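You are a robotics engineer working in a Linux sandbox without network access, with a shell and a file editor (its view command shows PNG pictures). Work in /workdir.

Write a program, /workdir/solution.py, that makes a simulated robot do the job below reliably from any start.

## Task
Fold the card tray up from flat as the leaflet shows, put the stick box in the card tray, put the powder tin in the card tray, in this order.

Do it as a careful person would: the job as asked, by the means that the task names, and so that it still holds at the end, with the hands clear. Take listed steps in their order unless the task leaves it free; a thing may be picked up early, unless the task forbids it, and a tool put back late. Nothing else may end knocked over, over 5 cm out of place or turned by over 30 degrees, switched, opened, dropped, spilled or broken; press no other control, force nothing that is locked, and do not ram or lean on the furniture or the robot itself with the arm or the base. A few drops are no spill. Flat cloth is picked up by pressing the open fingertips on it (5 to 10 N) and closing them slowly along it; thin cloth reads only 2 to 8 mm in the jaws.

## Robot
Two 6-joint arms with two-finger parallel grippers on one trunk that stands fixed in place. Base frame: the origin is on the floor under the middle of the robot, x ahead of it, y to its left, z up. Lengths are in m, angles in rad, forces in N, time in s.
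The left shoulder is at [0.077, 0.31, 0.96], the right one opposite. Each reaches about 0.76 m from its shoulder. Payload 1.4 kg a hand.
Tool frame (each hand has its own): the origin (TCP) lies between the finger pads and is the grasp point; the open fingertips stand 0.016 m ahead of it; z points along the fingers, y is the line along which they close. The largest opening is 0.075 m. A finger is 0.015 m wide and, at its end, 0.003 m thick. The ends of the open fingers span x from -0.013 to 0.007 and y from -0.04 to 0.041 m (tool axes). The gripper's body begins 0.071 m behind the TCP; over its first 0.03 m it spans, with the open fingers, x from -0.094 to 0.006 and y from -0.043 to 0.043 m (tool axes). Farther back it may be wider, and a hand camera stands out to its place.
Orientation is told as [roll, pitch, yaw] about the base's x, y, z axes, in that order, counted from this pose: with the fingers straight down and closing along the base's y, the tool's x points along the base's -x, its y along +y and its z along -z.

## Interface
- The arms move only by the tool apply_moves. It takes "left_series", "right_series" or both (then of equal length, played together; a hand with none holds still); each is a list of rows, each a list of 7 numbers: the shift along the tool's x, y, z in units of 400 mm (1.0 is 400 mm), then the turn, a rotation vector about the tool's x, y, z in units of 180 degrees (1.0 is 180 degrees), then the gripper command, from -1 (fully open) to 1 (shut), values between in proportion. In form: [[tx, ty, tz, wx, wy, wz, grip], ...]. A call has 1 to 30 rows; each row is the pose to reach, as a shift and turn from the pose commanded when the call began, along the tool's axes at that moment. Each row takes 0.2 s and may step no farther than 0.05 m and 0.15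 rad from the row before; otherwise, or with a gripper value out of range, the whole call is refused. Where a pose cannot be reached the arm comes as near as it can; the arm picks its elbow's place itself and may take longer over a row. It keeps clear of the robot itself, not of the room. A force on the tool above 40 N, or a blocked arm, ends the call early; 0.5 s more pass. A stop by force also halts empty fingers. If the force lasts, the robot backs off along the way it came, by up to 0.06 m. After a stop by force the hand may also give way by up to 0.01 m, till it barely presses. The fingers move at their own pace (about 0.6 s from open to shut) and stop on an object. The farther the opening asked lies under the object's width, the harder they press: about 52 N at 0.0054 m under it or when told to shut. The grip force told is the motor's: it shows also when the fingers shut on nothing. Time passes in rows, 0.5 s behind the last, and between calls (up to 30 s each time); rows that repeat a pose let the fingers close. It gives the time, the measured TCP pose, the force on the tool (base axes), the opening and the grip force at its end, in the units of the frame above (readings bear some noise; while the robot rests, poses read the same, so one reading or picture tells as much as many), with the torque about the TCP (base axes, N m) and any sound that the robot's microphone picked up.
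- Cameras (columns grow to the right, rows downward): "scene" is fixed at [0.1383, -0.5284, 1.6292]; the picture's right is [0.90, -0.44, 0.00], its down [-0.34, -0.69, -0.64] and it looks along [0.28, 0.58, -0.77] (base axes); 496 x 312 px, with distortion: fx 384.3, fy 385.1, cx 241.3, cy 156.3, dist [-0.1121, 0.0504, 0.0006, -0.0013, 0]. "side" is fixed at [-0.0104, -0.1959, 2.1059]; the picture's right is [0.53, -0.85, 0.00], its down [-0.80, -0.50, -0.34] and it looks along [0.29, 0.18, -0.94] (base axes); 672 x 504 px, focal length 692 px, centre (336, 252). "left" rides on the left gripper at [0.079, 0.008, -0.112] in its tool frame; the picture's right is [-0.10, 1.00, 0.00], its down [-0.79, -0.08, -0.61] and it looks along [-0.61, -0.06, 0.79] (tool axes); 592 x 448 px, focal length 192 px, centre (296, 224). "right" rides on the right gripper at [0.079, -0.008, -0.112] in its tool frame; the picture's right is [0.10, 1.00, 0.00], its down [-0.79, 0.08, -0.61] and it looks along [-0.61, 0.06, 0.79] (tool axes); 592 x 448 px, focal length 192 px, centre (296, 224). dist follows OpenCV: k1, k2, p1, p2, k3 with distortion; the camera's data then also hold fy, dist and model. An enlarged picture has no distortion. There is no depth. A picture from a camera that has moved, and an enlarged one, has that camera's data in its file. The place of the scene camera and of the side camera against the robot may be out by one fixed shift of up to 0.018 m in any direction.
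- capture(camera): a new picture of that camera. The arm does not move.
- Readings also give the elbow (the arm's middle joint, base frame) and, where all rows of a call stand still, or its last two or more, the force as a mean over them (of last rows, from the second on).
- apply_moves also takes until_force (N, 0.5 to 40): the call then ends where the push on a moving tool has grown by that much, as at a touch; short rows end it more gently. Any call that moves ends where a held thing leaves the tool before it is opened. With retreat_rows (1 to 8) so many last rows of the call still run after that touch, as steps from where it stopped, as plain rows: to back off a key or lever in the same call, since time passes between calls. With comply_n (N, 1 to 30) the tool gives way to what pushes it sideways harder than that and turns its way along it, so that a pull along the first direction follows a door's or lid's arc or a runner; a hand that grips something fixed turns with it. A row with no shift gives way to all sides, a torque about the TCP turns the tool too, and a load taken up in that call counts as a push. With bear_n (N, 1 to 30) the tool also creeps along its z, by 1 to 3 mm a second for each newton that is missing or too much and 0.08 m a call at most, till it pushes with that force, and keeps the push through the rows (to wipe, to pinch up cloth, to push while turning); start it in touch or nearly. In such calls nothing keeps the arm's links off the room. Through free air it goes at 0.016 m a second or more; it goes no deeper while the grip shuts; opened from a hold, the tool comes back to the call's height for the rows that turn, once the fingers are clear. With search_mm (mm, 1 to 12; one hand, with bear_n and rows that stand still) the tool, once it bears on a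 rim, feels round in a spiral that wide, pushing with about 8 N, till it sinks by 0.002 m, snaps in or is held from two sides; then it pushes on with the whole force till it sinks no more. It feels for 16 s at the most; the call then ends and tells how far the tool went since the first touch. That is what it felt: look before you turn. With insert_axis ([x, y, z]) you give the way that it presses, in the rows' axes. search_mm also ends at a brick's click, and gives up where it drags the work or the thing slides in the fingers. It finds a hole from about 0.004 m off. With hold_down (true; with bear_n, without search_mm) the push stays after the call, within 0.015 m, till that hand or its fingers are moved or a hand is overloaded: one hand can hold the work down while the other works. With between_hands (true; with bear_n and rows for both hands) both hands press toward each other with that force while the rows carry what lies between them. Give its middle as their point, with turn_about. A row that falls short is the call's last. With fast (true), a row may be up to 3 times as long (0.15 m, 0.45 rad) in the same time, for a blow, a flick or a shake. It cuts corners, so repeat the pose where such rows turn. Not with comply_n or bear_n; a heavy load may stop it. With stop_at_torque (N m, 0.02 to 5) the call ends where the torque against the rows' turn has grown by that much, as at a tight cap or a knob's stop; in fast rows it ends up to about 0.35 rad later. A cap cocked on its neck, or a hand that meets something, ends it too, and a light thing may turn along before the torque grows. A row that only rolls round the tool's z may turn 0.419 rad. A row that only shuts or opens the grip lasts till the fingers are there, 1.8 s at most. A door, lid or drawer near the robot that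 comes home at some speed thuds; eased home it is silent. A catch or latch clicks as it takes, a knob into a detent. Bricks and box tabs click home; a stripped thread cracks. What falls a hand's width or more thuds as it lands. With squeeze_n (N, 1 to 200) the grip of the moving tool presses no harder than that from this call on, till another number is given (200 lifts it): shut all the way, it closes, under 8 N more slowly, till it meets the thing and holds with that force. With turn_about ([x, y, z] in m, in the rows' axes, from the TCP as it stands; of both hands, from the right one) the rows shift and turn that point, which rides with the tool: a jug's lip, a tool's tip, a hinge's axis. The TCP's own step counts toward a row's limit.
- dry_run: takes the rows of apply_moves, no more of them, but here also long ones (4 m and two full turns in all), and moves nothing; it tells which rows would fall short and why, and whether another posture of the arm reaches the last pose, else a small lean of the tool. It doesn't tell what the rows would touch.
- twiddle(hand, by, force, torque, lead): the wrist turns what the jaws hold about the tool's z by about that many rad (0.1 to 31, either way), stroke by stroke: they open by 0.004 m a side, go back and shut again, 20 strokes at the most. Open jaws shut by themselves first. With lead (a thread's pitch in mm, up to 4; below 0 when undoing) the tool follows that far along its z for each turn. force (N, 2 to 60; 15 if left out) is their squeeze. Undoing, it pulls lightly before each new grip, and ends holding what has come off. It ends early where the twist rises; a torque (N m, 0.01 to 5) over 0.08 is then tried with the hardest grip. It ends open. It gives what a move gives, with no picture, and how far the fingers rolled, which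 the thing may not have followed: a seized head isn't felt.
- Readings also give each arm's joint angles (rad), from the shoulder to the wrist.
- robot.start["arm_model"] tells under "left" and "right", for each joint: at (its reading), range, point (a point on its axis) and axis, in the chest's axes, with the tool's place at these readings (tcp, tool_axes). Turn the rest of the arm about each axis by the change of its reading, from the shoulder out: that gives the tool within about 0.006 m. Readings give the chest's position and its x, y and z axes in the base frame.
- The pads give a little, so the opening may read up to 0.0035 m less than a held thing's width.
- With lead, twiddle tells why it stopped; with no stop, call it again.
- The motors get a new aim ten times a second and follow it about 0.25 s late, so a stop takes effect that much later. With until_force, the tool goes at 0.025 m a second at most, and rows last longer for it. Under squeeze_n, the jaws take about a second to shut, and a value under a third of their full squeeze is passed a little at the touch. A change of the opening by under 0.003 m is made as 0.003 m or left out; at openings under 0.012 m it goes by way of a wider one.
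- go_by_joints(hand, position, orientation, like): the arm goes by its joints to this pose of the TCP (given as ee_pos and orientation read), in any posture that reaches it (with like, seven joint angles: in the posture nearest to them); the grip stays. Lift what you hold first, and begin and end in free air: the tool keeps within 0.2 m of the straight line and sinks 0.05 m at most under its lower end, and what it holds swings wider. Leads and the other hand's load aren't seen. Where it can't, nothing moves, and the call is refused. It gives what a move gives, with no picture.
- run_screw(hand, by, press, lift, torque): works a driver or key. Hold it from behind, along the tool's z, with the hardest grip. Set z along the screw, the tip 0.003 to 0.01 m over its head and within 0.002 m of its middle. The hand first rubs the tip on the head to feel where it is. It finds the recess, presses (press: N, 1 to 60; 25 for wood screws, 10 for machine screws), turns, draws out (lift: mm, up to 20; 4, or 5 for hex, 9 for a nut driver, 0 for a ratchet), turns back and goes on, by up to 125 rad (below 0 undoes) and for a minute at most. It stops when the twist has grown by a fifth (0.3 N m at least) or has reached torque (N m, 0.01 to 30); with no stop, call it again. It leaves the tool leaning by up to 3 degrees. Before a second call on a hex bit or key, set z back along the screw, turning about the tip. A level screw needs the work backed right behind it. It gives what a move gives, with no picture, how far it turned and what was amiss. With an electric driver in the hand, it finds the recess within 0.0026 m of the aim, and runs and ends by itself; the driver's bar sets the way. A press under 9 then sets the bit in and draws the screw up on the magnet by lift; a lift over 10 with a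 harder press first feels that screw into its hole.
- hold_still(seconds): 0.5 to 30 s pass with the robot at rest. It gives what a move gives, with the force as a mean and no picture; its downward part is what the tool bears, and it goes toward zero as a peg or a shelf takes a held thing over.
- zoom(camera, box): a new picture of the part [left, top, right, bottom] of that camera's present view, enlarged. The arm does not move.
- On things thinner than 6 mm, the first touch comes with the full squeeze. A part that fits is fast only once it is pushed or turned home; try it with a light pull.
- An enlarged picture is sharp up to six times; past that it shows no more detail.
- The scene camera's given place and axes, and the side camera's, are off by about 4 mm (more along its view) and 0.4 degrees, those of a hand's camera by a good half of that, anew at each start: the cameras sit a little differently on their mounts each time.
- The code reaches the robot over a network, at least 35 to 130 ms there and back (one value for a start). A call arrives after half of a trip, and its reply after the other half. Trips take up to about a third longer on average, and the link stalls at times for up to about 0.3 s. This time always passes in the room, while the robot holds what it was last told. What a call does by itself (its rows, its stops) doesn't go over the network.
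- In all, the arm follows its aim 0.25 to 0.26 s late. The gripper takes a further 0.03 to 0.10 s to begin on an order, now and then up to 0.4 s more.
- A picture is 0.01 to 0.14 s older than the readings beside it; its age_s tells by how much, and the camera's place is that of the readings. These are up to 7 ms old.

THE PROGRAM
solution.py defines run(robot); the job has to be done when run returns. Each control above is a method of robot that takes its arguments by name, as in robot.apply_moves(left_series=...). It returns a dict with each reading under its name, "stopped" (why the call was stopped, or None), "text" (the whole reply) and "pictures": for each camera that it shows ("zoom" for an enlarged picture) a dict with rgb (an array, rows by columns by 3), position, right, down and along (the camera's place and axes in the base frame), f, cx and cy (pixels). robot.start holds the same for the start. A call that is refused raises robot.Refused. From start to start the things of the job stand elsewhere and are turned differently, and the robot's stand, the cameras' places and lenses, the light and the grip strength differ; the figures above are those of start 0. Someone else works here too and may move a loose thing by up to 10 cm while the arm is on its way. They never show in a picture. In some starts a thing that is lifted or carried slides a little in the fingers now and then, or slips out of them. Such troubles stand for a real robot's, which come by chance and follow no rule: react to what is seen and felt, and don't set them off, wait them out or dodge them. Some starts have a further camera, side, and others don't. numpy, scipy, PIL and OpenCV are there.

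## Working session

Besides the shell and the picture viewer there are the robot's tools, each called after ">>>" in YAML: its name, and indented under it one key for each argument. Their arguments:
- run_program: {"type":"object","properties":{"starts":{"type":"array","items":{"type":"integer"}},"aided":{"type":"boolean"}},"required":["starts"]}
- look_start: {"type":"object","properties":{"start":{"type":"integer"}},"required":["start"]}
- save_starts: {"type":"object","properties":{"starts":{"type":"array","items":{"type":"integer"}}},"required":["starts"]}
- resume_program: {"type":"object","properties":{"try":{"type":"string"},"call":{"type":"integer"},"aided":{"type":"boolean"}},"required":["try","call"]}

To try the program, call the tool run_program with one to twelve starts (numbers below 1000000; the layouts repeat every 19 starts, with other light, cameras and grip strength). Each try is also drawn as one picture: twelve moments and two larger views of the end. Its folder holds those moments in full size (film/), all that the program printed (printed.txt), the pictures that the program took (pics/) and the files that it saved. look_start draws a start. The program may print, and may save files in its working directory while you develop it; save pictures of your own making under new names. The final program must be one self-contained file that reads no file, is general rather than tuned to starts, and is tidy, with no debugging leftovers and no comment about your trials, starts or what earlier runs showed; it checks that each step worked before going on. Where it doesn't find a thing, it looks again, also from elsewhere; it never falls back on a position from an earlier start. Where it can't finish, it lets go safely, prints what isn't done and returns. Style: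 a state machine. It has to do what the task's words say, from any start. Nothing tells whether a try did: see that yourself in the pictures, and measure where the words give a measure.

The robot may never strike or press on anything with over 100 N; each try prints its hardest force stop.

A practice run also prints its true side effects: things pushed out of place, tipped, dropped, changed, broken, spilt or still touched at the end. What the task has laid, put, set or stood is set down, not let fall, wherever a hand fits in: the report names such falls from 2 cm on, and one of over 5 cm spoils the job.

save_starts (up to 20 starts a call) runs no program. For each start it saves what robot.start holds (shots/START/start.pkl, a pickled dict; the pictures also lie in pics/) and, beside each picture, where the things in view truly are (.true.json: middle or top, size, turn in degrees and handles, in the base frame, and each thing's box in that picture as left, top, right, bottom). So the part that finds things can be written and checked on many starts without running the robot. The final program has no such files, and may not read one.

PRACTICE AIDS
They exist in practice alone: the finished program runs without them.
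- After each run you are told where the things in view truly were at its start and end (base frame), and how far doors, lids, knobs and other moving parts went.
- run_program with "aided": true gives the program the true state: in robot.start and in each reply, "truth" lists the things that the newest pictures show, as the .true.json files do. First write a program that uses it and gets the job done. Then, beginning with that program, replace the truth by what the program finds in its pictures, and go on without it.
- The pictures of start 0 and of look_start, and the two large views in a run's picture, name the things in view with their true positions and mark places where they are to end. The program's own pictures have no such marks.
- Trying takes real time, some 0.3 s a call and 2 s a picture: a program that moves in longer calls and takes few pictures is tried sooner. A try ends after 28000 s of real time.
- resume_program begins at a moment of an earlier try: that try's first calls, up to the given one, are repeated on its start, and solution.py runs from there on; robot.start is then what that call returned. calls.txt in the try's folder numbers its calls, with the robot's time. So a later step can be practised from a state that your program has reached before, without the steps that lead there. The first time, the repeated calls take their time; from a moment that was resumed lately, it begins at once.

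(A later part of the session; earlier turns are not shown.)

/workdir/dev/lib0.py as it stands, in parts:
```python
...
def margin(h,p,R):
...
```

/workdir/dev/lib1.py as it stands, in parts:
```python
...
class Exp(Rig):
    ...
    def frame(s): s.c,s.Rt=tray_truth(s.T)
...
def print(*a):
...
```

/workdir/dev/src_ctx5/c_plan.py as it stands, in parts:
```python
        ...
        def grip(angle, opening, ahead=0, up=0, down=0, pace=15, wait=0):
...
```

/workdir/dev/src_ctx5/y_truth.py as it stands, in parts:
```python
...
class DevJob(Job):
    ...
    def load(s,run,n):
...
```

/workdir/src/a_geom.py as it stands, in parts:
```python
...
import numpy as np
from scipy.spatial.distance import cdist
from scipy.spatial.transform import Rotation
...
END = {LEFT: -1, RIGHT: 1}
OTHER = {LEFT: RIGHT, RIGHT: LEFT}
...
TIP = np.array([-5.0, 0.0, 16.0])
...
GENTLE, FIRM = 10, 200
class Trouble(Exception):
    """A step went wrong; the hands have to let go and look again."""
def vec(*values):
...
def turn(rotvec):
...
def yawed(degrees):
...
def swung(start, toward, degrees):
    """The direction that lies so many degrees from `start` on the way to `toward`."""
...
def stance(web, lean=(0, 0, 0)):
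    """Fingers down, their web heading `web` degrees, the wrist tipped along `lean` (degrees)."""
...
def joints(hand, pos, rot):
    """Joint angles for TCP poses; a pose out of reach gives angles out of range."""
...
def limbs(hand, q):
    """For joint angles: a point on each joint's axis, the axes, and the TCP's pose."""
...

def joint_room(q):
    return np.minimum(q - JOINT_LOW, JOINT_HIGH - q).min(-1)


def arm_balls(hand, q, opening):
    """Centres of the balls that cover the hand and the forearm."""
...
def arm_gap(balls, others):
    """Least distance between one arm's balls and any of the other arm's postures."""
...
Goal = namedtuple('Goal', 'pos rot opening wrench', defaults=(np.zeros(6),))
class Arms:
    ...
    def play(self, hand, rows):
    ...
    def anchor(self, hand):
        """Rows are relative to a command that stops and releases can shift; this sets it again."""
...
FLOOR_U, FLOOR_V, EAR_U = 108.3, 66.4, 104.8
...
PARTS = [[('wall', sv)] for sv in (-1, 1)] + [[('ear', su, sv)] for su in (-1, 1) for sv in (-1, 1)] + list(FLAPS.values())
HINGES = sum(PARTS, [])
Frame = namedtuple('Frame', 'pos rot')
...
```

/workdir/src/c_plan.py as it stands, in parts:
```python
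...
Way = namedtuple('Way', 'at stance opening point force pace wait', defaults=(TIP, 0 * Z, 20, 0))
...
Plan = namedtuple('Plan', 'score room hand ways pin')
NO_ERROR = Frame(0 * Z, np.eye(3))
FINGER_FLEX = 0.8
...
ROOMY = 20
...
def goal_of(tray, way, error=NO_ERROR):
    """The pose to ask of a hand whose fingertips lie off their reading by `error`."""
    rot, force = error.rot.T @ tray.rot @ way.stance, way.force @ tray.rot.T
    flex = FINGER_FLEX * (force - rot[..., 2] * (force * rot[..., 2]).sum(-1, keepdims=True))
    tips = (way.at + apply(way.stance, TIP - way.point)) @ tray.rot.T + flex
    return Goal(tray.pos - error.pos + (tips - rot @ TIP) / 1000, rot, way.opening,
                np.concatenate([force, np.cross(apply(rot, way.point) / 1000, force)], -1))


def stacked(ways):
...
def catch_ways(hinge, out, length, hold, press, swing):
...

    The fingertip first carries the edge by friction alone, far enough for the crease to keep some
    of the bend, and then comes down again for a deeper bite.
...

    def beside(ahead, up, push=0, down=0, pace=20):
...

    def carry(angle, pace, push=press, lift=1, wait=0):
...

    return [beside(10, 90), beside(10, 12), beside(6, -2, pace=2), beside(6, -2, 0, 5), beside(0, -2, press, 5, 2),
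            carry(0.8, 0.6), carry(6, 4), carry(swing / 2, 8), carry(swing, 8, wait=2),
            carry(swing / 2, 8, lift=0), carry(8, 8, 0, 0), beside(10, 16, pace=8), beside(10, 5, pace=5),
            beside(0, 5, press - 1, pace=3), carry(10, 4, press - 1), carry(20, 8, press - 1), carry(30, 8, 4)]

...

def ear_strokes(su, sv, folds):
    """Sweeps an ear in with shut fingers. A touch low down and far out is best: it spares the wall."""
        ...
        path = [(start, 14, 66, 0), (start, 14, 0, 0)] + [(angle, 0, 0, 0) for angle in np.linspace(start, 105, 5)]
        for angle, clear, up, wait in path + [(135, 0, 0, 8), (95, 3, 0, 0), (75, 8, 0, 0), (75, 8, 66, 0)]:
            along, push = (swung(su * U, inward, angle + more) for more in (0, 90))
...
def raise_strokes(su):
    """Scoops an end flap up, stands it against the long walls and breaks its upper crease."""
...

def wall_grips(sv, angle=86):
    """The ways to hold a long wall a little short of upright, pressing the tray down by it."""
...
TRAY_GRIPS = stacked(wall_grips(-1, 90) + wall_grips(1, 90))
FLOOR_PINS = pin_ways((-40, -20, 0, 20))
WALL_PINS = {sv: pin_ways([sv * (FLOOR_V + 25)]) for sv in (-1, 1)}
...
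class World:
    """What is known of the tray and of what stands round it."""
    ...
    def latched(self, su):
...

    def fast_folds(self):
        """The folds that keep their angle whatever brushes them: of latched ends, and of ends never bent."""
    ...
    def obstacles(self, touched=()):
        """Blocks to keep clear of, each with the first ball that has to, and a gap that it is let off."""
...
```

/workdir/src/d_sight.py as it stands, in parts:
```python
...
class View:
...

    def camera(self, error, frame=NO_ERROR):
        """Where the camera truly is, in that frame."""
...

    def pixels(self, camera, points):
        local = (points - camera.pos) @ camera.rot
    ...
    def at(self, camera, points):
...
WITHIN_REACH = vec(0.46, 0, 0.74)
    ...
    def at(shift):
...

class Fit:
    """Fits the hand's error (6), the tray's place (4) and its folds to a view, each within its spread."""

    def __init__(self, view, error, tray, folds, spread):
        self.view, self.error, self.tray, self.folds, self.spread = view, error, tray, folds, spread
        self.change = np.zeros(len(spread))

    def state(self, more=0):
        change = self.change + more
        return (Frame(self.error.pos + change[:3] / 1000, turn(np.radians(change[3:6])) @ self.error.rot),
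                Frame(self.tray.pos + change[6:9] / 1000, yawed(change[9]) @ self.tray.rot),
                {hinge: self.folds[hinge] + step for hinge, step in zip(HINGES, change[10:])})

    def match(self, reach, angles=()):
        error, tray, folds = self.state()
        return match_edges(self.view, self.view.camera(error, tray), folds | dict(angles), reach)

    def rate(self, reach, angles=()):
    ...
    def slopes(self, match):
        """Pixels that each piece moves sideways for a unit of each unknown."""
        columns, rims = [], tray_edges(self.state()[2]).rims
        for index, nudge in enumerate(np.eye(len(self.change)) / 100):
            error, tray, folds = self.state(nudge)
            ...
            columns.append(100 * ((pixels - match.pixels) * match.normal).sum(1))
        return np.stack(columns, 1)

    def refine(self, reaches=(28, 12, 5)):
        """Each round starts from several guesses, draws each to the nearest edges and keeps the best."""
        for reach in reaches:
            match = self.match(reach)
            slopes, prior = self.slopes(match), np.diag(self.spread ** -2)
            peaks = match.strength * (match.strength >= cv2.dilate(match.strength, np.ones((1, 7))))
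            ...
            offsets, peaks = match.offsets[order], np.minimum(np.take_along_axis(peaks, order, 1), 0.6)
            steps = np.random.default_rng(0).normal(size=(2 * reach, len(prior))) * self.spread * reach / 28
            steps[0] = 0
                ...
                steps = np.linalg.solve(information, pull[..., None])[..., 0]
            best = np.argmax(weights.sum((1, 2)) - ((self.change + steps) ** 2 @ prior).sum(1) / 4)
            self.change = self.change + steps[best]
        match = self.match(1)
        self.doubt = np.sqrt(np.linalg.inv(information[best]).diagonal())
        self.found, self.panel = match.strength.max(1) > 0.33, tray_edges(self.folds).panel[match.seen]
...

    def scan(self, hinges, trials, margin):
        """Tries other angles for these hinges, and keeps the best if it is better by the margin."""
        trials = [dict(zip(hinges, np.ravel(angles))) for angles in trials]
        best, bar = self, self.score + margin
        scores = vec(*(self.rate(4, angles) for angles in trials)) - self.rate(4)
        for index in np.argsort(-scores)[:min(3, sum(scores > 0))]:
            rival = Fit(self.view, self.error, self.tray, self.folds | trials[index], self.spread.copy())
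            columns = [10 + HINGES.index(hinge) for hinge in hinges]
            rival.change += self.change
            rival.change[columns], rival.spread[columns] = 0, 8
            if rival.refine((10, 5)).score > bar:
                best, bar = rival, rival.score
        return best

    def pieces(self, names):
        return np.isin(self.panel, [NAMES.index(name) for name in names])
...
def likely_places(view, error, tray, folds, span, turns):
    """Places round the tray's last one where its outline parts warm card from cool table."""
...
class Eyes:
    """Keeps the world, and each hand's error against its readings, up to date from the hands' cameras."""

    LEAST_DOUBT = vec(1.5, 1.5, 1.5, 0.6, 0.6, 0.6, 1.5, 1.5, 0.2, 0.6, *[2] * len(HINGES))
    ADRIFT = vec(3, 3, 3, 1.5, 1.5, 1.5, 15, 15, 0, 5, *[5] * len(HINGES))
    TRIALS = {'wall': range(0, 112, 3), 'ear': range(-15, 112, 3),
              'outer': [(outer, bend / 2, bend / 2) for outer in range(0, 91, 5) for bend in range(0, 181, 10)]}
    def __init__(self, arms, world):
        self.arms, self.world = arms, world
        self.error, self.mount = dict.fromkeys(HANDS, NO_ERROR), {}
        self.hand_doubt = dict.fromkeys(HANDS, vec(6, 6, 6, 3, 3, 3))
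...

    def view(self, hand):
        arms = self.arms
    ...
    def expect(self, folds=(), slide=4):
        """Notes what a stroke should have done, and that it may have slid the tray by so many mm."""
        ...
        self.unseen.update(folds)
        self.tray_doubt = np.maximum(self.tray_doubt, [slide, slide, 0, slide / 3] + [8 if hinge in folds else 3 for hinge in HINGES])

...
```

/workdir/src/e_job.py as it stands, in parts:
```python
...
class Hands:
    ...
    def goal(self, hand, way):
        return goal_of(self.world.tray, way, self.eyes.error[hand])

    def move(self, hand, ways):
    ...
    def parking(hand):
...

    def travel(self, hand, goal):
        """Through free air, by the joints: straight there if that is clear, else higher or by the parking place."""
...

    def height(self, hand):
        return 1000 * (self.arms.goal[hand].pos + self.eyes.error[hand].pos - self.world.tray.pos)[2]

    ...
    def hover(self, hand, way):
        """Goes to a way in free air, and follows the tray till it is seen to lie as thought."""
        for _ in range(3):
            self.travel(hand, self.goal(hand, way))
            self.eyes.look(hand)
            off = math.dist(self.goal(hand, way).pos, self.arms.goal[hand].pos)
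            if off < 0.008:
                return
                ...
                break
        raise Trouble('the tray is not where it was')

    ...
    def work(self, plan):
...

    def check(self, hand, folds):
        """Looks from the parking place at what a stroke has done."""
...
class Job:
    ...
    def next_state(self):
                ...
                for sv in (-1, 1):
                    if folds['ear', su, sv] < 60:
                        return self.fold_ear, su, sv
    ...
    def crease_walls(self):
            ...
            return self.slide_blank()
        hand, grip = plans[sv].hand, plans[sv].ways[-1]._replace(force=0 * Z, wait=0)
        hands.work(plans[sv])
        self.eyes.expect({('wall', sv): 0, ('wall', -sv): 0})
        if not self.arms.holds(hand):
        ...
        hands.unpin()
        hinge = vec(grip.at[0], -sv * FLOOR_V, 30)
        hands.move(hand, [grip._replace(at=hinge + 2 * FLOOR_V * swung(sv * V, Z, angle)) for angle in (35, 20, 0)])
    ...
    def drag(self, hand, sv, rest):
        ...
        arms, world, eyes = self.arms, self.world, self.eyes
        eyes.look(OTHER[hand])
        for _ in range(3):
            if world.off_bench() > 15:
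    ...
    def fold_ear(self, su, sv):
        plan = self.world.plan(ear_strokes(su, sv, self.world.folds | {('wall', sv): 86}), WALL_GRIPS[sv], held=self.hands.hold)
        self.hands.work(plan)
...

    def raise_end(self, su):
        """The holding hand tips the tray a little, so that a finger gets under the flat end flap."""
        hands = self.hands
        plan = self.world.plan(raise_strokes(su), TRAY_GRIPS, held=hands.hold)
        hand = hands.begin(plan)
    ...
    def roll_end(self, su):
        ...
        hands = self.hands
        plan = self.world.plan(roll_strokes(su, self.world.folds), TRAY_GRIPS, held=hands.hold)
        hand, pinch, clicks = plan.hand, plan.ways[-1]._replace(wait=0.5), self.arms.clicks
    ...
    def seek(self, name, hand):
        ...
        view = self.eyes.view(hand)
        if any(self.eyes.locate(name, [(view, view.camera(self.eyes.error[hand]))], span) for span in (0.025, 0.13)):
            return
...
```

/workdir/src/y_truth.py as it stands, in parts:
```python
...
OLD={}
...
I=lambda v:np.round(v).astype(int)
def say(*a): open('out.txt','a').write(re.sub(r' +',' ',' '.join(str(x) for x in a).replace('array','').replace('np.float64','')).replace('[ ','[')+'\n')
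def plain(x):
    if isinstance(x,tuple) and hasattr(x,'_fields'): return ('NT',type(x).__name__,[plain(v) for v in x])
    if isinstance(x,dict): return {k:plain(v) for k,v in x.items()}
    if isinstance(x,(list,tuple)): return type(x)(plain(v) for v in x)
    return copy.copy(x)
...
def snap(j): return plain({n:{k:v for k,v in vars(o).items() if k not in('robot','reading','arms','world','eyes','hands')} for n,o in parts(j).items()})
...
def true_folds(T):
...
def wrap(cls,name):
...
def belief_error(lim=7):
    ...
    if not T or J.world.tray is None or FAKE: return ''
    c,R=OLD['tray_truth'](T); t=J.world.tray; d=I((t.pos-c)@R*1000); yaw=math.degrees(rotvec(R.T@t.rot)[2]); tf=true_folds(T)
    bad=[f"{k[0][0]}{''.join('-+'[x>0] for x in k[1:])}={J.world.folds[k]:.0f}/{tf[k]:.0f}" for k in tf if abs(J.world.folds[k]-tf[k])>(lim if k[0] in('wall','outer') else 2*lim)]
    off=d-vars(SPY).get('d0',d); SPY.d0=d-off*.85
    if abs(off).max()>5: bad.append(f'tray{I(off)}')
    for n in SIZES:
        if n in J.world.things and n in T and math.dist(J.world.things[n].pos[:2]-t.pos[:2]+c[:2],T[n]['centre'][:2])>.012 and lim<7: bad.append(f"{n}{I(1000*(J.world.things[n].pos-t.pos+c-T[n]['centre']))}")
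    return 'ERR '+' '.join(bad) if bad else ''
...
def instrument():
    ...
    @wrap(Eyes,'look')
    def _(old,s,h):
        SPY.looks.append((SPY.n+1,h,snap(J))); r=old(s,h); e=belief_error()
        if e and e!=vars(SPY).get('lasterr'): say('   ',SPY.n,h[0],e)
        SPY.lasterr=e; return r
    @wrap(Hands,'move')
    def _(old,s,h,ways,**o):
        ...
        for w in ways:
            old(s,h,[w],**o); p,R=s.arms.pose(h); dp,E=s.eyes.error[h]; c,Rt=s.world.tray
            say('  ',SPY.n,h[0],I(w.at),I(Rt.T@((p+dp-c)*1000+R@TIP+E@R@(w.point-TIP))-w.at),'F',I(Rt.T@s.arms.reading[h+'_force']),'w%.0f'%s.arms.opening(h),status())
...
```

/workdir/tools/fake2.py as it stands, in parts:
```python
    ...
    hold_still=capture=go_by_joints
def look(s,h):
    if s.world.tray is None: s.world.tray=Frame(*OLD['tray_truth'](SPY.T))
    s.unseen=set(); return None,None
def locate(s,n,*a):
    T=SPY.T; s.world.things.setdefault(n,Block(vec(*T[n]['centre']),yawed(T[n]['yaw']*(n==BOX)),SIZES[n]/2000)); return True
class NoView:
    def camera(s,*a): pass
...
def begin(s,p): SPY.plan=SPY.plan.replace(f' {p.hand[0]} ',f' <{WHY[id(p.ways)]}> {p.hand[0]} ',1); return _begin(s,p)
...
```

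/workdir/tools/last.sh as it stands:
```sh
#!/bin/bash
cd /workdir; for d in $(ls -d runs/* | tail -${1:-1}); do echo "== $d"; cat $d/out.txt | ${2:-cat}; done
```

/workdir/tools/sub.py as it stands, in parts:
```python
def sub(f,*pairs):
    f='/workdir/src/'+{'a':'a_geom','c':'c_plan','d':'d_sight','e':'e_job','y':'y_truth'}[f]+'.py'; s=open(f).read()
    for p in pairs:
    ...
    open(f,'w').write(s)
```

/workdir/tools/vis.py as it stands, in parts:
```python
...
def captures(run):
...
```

```bash
cd /workdir && tools/last.sh 1 | grep -v ERR
```

```text
== runs/067_start1
5 0 0 old (-13 1.1 F[-4 10]) (-4 0.8 F[-11 9]) (4 3.0 F[-5 -4]) d-1.2 d-0.9
5 0 0 dbl (-10 0.9 F[-3 10]) (-4 0.9 F[-12 9]) (4 0.9 F[-6 0]) (3 0.1 F[-4 16]) (4 2.0 F[-6 -4]) d0.1 d0.0
5 0 0 light (-9 0.5 F[-4 7]) (4 0.6 F[-8 4]) (6 0.8 F[-12 -1]) (3 -0.1 F[0 13]) (5 1.9 F[-6 -4]) d0.2 d0.4
 51 right hand out of reach, approached as far as the arm can row 14 (row 14: the arm would meet the robot's body; short by 0.004 m and 0.017 rad)
5 0 0 drop (9 3.0 F[1 15]) (3 2.3 F[6 10]) (12 2.8 F[-13 14]) (74 18.5 F[2 -4]) d-27.7 d-42.6
15 0 0 light (2 3.3 F[-4 10]) (6 4.2 F[-17 11]) (6 4.3 F[-10 3]) (4 3.6 F[-4 18]) (5 4.1 F[-9 -1]) d-35.2 d-52.3
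-6 0 0 light (3 10.7 F[-8 15]) (97 5.8 F[-4 0]) (102 8.0 F[3 -2]) (94 2.6 F[4 11]) (70 6.0 F[3 -1]) d-16.9 d-32.2
5 12 0 light (1 3.7 F[-5 10]) (4 4.3 F[-15 7]) (5 4.4 F[-12 1]) (3 3.9 F[-3 14]) (4 4.5 F[-6 -1]) d-31.3 d-43.1
5 -12 0 light (-1 3.1 F[-5 11]) (4 2.8 F[-18 7]) (4 3.0 F[-10 1]) (2 2.1 F[-2 16]) (4 5.2 F[-7 -3]) d-26.9 d-39.9
5 0 8 light (4 4.5 F[-2 10]) (101 19.7 F[1 0]) (105 22.7 F[4 -3]) (69 2.8 F[-2 3]) (77 18.1 F[-3 -1]) d-27.2 d-42.5
5 0 -8 light (1 4.1 F[-4 10]) (102 18.4 F[-1 0]) (104 19.4 F[1 -2]) (73 3.6 F[2 2]) (76 16.8 F[0 -3]) d-27.0 d-42.2
5 12 8 light (1 6.6 F[-4 13]) (104 18.7 F[-3 1]) (108 21.1 F[0 -2]) (75 4.6 F[4 2]) (80 19.0 F[2 -4]) d-27.4 d-43.5
5 12 -8 light (0 4.5 F[-6 11]) (5 4.5 F[-17 10]) (100 22.2 F[-1 -1]) (72 5.0 F[0 4]) (82 19.4 F[2 -2]) d-27.6 d-44.8
5 0 0 old (0 2.1 F[-2 11]) (3 2.3 F[-14 6]) (4 2.9 F[-5 -3]) d-2.8 d-2.6
END 144 sim 250 real 282 cpu 6
```

```bash
cd /workdir && cp -r src dev/src_ctx7a
python3 - <<'E'
exec(open('/workdir/tools/sub.py').read())
sub('a',("from scipy.spatial.distance","from scipy.linalg import block_diag\nfrom scipy.spatial.distance"),
("def joint_room(q)",'''def fault_slopes(hand, pos, rot):
    """How a hand's fingertips shift (mm) and turn (degrees) against their reading with each fault of the arms.

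    An arm has 18 faults: a passing shift and turn, a steady shift and turn, and an offset of each joint.
    """
    points, axes = limbs(hand, joints(hand, pos, rot))[:2]
    swing = np.cross(axes, np.radians(1000 * (pos - points) + rot @ TIP))
    return np.kron([hand == each for each in HANDS], np.hstack([np.eye(6), np.eye(6), np.hstack([swing, axes]).T]))


def joint_room(q)'''))
sub('c',("NO_ERROR = Frame(0 * Z, np.eye(3))","NO_ERROR = np.zeros(6)\nBASE = Frame(0 * Z, np.eye(3))"),
("error.rot.T @ tray.rot @ way.stance","turn(-np.radians(error[3:])) @ tray.rot @ way.stance"),
("tray.pos - error.pos + (tips - rot @ TIP) / 1000","tray.pos + (tips - rot @ TIP - error[:3]) / 1000"),
("    The fingertip first carries","    \"\"\"\n    point","""    The fingertip lands on the table, slides lightly up to the edge and presses down beside it. It carries
    the edge by friction, far enough for the crease to keep some of the bend, and then takes a deeper bite.
"""),
("    return [beside(10, 90), beside(10, 12)","            carry(swing / 2, 8, lift=0)","""    return [beside(10, 90), beside(10, 12), beside(9, -2, pace=2), beside(9, 0, 0, 6),
            beside(0, -3, 9, 1, 1), beside(0, -1, 9, 0, 0.5), beside(0, -3, 5, 12), beside(0, -3, press, 5, 2),
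            carry(0.8, 1), carry(6, 4), carry(swing * 0.6, 8, wait=3), carry(swing, 8, wait=3),
"""),
("def ear_strokes(su, sv, folds):","def ear_strokes(su, sv, folds, depth):"),
("[(135, 0, 0, 8), (95, 3, 0, 0), (75, 8, 0, 0), (75, 8, 66, 0)]","[(128, 0, 0, 0), (depth, 0, 0, 10), (125, 0, 0, 0), (100, 3, 0, 0),\n                                              (80, 8, 0, 0), (80, 8, 66, 0)]"),
("def wall_grips","FLOOR_PINS",'''def wall_grips(sides, angle):
    """The ways to hold a long wall at this angle, pressing the tray down by it."""
    ways = []
    for sv, web, side, u in itertools.product(sides, (-1, 1), (-25, -12, 0, 12), (-90, -80, -70, -50, -20, 10, 40)):
        hold = turn(U * sv * math.radians(angle - 90)) @ stance(90 - 90 * web, web * side * U)
        ways.append(Way(vec(web * u, sv * FLOOR_V, 0) + 30 * swung(sv * V, Z, angle), hold, 0, TIP, -14 * Z))
    return stacked(ways)


'''),
("    def fast_folds","""    def wall_angle(self):
        \"\"\"Long walls are held a little short of upright, which lifts their ears, till an end ties them.\"\"\"
        return 90 if self.latched(-1) or self.latched(1) else 86

    def fast_folds"""))
sub('d',("def camera(self, error, frame=NO_ERROR)","    def pixels",'''def camera(self, error, frame=BASE):
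        """Where the camera truly is, in that frame."""
        spin = turn(np.radians(error[3:]))
        pos = self.tip + error[:3] / 1000 + spin @ (self.read.pos - self.tip)
        return Frame((pos - frame.pos) @ frame.rot, frame.rot.T @ spin @ self.read.rot)

'''),
("class Fit:","    def match(",'''class Fit:
    """Fits the arms' faults (36), the tray's place (4) and its folds to a view, given their covariance.

    `link` takes these unknowns to what the view depends on: the hand's error (6), the place and the folds.
    """

    def __init__(self, view, error, link, tray, folds, doubt):
        self.view, self.error, self.link, self.tray, self.folds, self.doubt = view, error, link, tray, folds, doubt
        self.change = np.zeros(len(doubt))

    def state(self, more=0):
        change = self.link @ self.change + more
        return (self.error + change[:6], Frame(self.tray.pos + change[6:9] / 1000, yawed(change[9]) @ self.tray.rot),
                {hinge: self.folds[hinge] + step for hinge, step in zip(HINGES, change[10:])})

'''),
("np.eye(len(self.change)) / 100","np.eye(len(self.link)) / 100"),("return np.stack(columns, 1)","return np.stack(columns, 1) @ self.link"),
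("        for reach in reaches:\n","        prior, spread = np.linalg.inv(self.doubt), np.linalg.cholesky(self.doubt).T\n        for reach in reaches:\n"),
("slopes, prior = self.slopes(match), np.diag(self.spread ** -2)","slopes = self.slopes(match)"),
(" * self.spread * reach / 28"," @ spread * reach / 28"),
("            best = np.argmax(weights","            self.change = self.change +","""            changes = self.change + steps
            best = np.argmax(weights.sum((1, 2)) - (changes @ prior * changes).sum(1) / 4)
"""),("self.change = self.change + steps[best]","self.change = changes[best]"),
("self.doubt = np.sqrt(np.linalg.inv(information[best]).diagonal())","self.doubt_left = np.linalg.inv((information[best] + information[best].T) / 2)"),
("    def scan(","    def pieces",'''    def scan(self, hinges, trials, margin):
        """Tries other angles for these hinges. Those far from the present ones have to win by the margin."""
        trials = [dict(zip(hinges, np.ravel(angles))) for angles in trials]
        free = np.r_[np.zeros(40), [hinge in hinges for hinge in HINGES]]
        doubt, rivals = self.doubt + np.diag(64 * free), [(self.score, self)]
        scores = vec(*(self.rate(4, angles) for angles in trials)) - self.rate(4)
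        for index in np.argsort(-scores)[:min(3, sum(scores > 0))]:
            rival = Fit(self.view, self.error, self.link, self.tray, self.folds | trials[index], doubt)
            rival.change = self.change * (1 - free)
            folds = rival.refine((10, 5)).state()[2]
            leap = sum(abs(folds[hinge] - self.folds[hinge]) for hinge in hinges)
            rivals.append((rival.score - np.interp(leap, (10, 40), (0.4, margin)), rival))
        return max(rivals, key=lambda entry: entry[0])[1]

'''),
("    LEAST_DOUBT =","    TRIALS","""    PASSING = vec(2, 2, 2, 0.6, 0.6, 0.5)
    FAULTS = np.r_[PASSING, 8, 8, 8, 1, 1, 1, 0.7, 0.7, 0.7, 2, 2, 2]
    CREEP = vec(0.7, 0.7, 0.1, 0.3, *[2] * len(HINGES))
    ADRIFT = vec(15, 15, 0, 5, *[4] * len(HINGES))
"""),
("        self.error, self.mount =","    def view(","""        self.faults, self.mount, self.unseen = np.zeros(36), {}, set()
        self.doubt = np.diag(np.r_[self.FAULTS, self.FAULTS, 30, 30, 10, 8, np.zeros(len(HINGES))] ** 2)

    def error(self, hand, pose=None):
        \"\"\"How far the fingertips lie off their reading, at that pose or where they are.\"\"\"
        return fault_slopes(hand, *(pose or self.arms.pose(hand))[:2]) @ self.faults

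"""),
("        self.tray_doubt = np.maximum(self.tray_doubt","    def locate",'''        self.doubt += np.diag(np.r_[np.zeros(36), slide, slide, 0, slide / 3, [7 * (hinge in folds) for hinge in HINGES]] ** 2)

    def look(self, hand, thoroughly=False):
        """Finds the tray anew; a thorough look also finds folds that are far off. Gives the view and its camera."""
        world, view = self.world, self.view(hand)
        passing = np.arange(6) + 18 * HANDS.index(hand)
        self.faults[passing] = self.doubt[passing] = self.doubt[:, passing] = 0
        self.doubt[passing, passing] = self.PASSING ** 2
        error, link = self.error(hand), block_diag(fault_slopes(hand, *self.arms.pose(hand)), np.eye(len(self.CREEP)))
        stiff = vec(1, 1, 1, 1, *(0.1 if hinge in world.fast_folds() else 1 for hinge in HINGES))

        def fits(places, spread):
            doubt = self.doubt + np.diag(np.r_[np.zeros(36), spread * stiff] ** 2)
            return [Fit(view, error, link, place, world.folds, doubt).refine() for place in places]

        if world.tray is None:
            rivals = fits(likely_places(view, error, Frame(WITHIN_REACH, yawed(-90)), world.folds, 0.28, 48), self.CREEP)
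        else:
            fit, = fits([world.tray], self.CREEP)
            lost = fit.found.mean() < 0.75 or self.doubt[36, 36] > 200
            rivals = fits([world.tray] + (likely_places(view, error, world.tray, world.folds, 0.13, 24) if lost else []), self.ADRIFT)
            rivals = [fit] + [rival for rival in rivals if rival.score > fit.score + 3]
        fit = max(rivals, key=lambda rival: rival.score)
        for part in PARTS if thoroughly else ():
            fit = self.find_fold(fit, part)
        if fit.found.mean() < 0.5:
            raise Trouble(f'the {hand} camera does not find the tray')
        _, world.tray, world.folds = fit.state()
        world.folds.update(world.fast_folds())
        self.faults, self.doubt = self.faults + fit.change[:36], fit.doubt_left
        return view, view.camera(self.error(hand))

    def find_fold(self, fit, part):
        kind, angle = part[0][0], fit.folds[part[0]]
        if part[0] in self.unseen:
            fit = fit.scan(part, self.TRIALS[kind], self.MARGINS[kind])
        elif fit.lost(part) and angle > 15:
            fit = fit.scan(part, self.TRIALS[kind], 2 * self.MARGINS[kind])
        elif kind == 'wall' and angle > 50:
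            fit = fit.scan(part, angle + np.arange(-12, 13, 3), 1)
        if fit.found[fit.pieces(part)].sum() > 6:
            self.unseen -= set(part)
        return fit

'''),
("    TRIALS = {","    MARGINS = {'wall': 2.5, 'ear': 1.2, 'outer': 2.5}\n    TRIALS = {"))
sub('e',("return goal_of(self.world.tray, way, self.eyes.error[hand])","return goal_of(self.world.tray, way, self.eyes.error(hand, goal_of(self.world.tray, way)))"),
("    def travel(self","    def height",'''    def room(self, hand, q, opening):
        """How freely, in mm, an arm would stand at these joint angles, with the other one where it is."""
        other, balls = self.arms.goal[OTHER[hand]], arm_balls(hand, q, opening)
        standing = arm_balls(OTHER[hand], joints(OTHER[hand], other.pos, other.rot), other.opening)
        return np.minimum(self.world.room(q, balls, self.world.obstacles()), 1000 * arm_gap(balls, standing))

    def travel(self, hand, goal):
        """Through free air, by the joints: straight there if that is clear, else higher or by the parking place."""
        start, park, routes = self.arms.goal[hand], self.parking(hand), []
        raised = [g._replace(pos=g.pos + 0.04 * Z) for g in (start, goal)]
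        for via in ([], raised, [park], [raised[0], park, raised[1]]):
            knots = [joints(hand, g.pos, g.rot) for g in (start, *via, goal)]
            q = np.vstack([np.linspace(a, b, math.ceil(np.linalg.norm(b - a) / 0.07) + 2)[1:]
                           for a, b in zip(knots, knots[1:])])
            room = self.room(hand, q, goal.opening)
            routes.append((room.min(), q))
            if room.min() >= min(room[0], room[-1], ROOMY) - 2:
                break
        q = max(routes, key=lambda route: route[0])[1]
        self.arms.play(hand, [Goal(pos, rot, goal.opening) for pos, rot in zip(*limbs(hand, q)[2:])])
        self.arms.anchor(hand)

    def park(self, hand):
        self.arms.squeeze[hand] = FIRM
        if math.dist(self.arms.goal[hand].pos, self.parking(hand).pos) > 0.001:
            self.travel(hand, self.parking(hand))

'''),
("1000 * (self.arms.goal[hand].pos + self.eyes.error[hand].pos - self.world.tray.pos)[2]","1000 * (self.arms.goal[hand].pos - self.world.tray.pos)[2] + self.eyes.error(hand)[2]"),
("        for _ in range(3):\n            self.travel(hand, self.goal","        raise Trouble('the tray is not where","""        tray = self.world.tray
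        for _ in range(4):
            self.travel(hand, self.goal(hand, way))
            self.eyes.look(hand)
            if math.dist(tray.pos, self.world.tray.pos) > 0.03:
                break
            if math.dist(self.goal(hand, way).pos, self.arms.goal[hand].pos) < 0.008:
                return
"""),
("    def check(self","\n\n# ----",'''    def inspect(self, hand):
        """Takes a thorough look at the tray from before its end, as near the middle as the other arm allows."""
        def merit(way):
            room = self.room(hand, joints(hand, *self.goal(hand, way)[:2]), 0)
            return min(room, ROOMY) - (abs(way.at[0]) + way.at[1] + way.at[2]) / 20

        ways = [Way(vec(END[hand] * u, v, z), stance(90, -lean * V), 0) for u in (60, 90, 120, 150, 190, 230)
                for v, lean in ((-55, 18), (0, 12), (50, 4)) for z in (145, 200)]
        self.travel(hand, self.goal(hand, max(ways, key=merit)))
        self.eyes.look(hand, thoroughly=True)
        self.park(hand)

    def check(self, hand, folds):
        """Sees whether a stroke has left these folds."""
        self.eyes.expect(folds)
        self.inspect(hand)
'''),
("        hands.work(plans[sv])\n","""        hands.move(hands.begin(plans[sv]), ways[2:4])
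        table = 1000 * (self.arms.pose(hand)[0] - self.arms.goal[hand].pos) * Z
        hands.move(hand, [way._replace(at=way.at + table) for way in ways[4:]])
"""),
("        hand, grip = plans[sv].hand, plans[sv].ways[-1]._replace(force=0 * Z, wait=0)\n","        hand, ways = plans[sv].hand, plans[sv].ways\n"),
("        hinge = vec(grip.at[0]","        grip = ways[-1]._replace(force=0 * Z, wait=0)\n        hinge = vec(grip.at[0]"),
("        eyes.look(OTHER[hand])\n        for _","        self.hands.inspect(OTHER[hand])\n        for _"),("                eyes.look(OTHER[hand])","                self.hands.inspect(OTHER[hand])"),
("        plan = self.world.plan(ear_strokes","    def raise_end","""        angle = self.world.wall_angle()
        strokes = ear_strokes(su, sv, self.world.folds | {('wall', sv): angle}, 148)
        plan = self.world.plan(strokes, wall_grips([sv], angle), held=self.hands.hold)
        self.hands.work(plan)
        self.hands.check(plan.hand, {('ear', su, sv): 86})

"""),
("raise_strokes(su), TRAY_GRIPS","raise_strokes(su), wall_grips((-1, 1), self.world.wall_angle())"),
("self.world.folds), TRAY_GRIPS","self.world.folds), wall_grips((-1, 1), 90)"),
("folds['ear', su, sv] < 60","folds['ear', su, sv] < (74 if folds['outer', su] < 30 else 60)"),
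("view.camera(self.eyes.error[hand])","view.camera(self.eyes.error(hand))"),
("                self.eyes.look(hand)\n\n    def finish","                self.hands.inspect(hand)\n\n    def finish"))
sub('y',("def _(old,s,h):\n        SPY.looks","    @wrap(Hands,'move')","""def _(old,s,h,**k):
        SPY.looks.append((SPY.n+1,h,snap(J)|k)); r=old(s,h,**k); e=belief_error(12); key=re.sub(r'[-\\d ]','',e)
        if e and key!=vars(SPY).get('lasterr'): say('   ',SPY.n,h[0],e)
        SPY.lasterr=key; return r
"""),
("dp,E=s.eyes.error[h];","er=s.eyes.error(h); dp,E=er[:3]/1000,turn(np.radians(er[3:]));"),
("if abs(off).max()>5:","if abs(off).max()>8:"),(">.012 and lim<7",">.02 and lim<7 and SPY.state[:4] in('surv','pack','clea')"),
("tf=true_folds(T)\n","tf=true_folds(T); F=dict(J.world.folds)\n    for a in (tf,F):\n        for su in (-1,1):\n            if ('top',su) in a: a['top',su]+=a.pop(('inner',su),0)\n    tf={k:v for k,v in tf.items() if k in F}\n"),
("{J.world.folds[k]:.0f}","{F[k]:.0f}"),("abs(J.world.folds[k]-tf[k])","abs(F[k]-tf[k])"))
s=open('/workdir/tools/fake2.py').read()
s=s.replace("def look(s,h):","def look(s,h,**k):")
open('/workdir/tools/fake2.py','w').write(s)
E
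OMP_NUM_THREADS=1 python3 tools/fake2.py "range(19)" | sed 's/raise. [89]arms, //g; s/roll. 6inner, //g' | cut -c1-200
cat > /tmp/t.py <<'E'
exec(open('/workdir/tools/vis.py').read())
class A:
    def pose(s,h): return vec(*s.r[h+'_ee_pos']),OLD['from_rpy'](s.r[h+'_orientation'])
a=A(); W=World(); E=Eyes(a,W); L={e['n']:e for e in pickle.load(open('/workdir/runs/064_start14/log.pkl','rb'))['log']}
for e,h,v,s,f in list(captures('064_start14'))[:7]:
    a.r=next(L[n]['r'] for n in range(e['n'],0,-1) if 'left_ee_pos' in L[n]['r']); E.view=lambda h:v(); t=time.time(); E.look(h,e['n']==8)
    print(e['n'],h,I((W.tray.pos-OLD['tray_truth'](e['T'])[0])*1000),E.error(h).round(1),np.sqrt(E.doubt.diagonal()[36:42]).round(1),'%.1f'%(time.time()-t))
E
python3 /tmp/t.py
```

```text
0 [380   0] 0: clearbox 17j4, 
1 [365   0] 0: 
2 [350   0] 0: clearbox 20other, 
3 [395  15] -6: roll+ 3arms, 
4 [380   0] 0: 
5 [380 -15] 0: 
6 [410  15] 0: packtin 6top, 
7 [380  15] 6: 
8 [395   0] 0: cleartin 20other, 
9 [380   0] 0: packbox 11j3, 
10 [335  30] 12: cleartin 20other, ear+- 2Ptrunk, raise+ 7arms, ear-- -8trunk, 
11 [425  90] -6: clearbox 20other, 
12 [365  15] 6: 
13 [395 -15] -6: clearbox 20other, roll+ 2arms, 
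14 [395   0] 0: 
15 [395   0] 0: 
16 [365   0] 0: 
17 [380   0] 6: clearbox 20other, 
18 [380   0] 0: 
3 left [-4 -6  2] [-2.7  1.8  3.6  0.7  1.  -0.4] [12.1 12.6  7.3  2.3  1.8  1.8] 1.5
4 right [-1 -5  1] [-5.8 -5.2  0.8 -1.7  1.3  0. ] [8.5 8.7 6.2 1.4 2.4 2.4] 0.4
7 left [-3 -2  1] [-5.3  0.4  2.7  0.3  1.9 -0.1] [8.2 8.  6.1 1.3 2.1 2.2] 0.4
8 right [-3 -3  0] [-8.8 -3.3 -0.1 -1.4  2.   0.7] [7.7 7.6 5.8 1.1 2.6 2.2] 0.4
13 right [-3 -2  1] [-5.4 -3.2 -3.2 -1.3  1.3  0.9] [7.  7.2 5.7 0.8 1.4 2.2] 0.4
17 left [-6 -3  0] [-4.   7.7  0.5  1.3  1.7  0.5] [6.6 7.  5.6 0.8 2.3 1.3] 0.4
19 left [-6 -3  0] [-3.8  8.2  0.9  1.2  1.7  0.4] [6.6 7.  5.6 0.8 2.8 1.3] 0.3
```

```bash
cd /workdir && wc -l src/*.py && cat tools/mk.sh tools/last.sh
```

```text
  317 src/a_geom.py
  423 src/c_plan.py
  422 src/d_sight.py
  381 src/e_job.py
  109 src/y_truth.py
 1652 total
#!/bin/bash
# mk.sh ["python lines appended"]
cd /workdir; cat src/[a-y]_*.py > solution.py; echo "$1" >> solution.py; python3 -m py_compile solution.py
#!/bin/bash
cd /workdir; for d in $(ls -d runs/* | tail -${1:-1}); do echo "== $d"; cat $d/out.txt | ${2:-cat}; done
```

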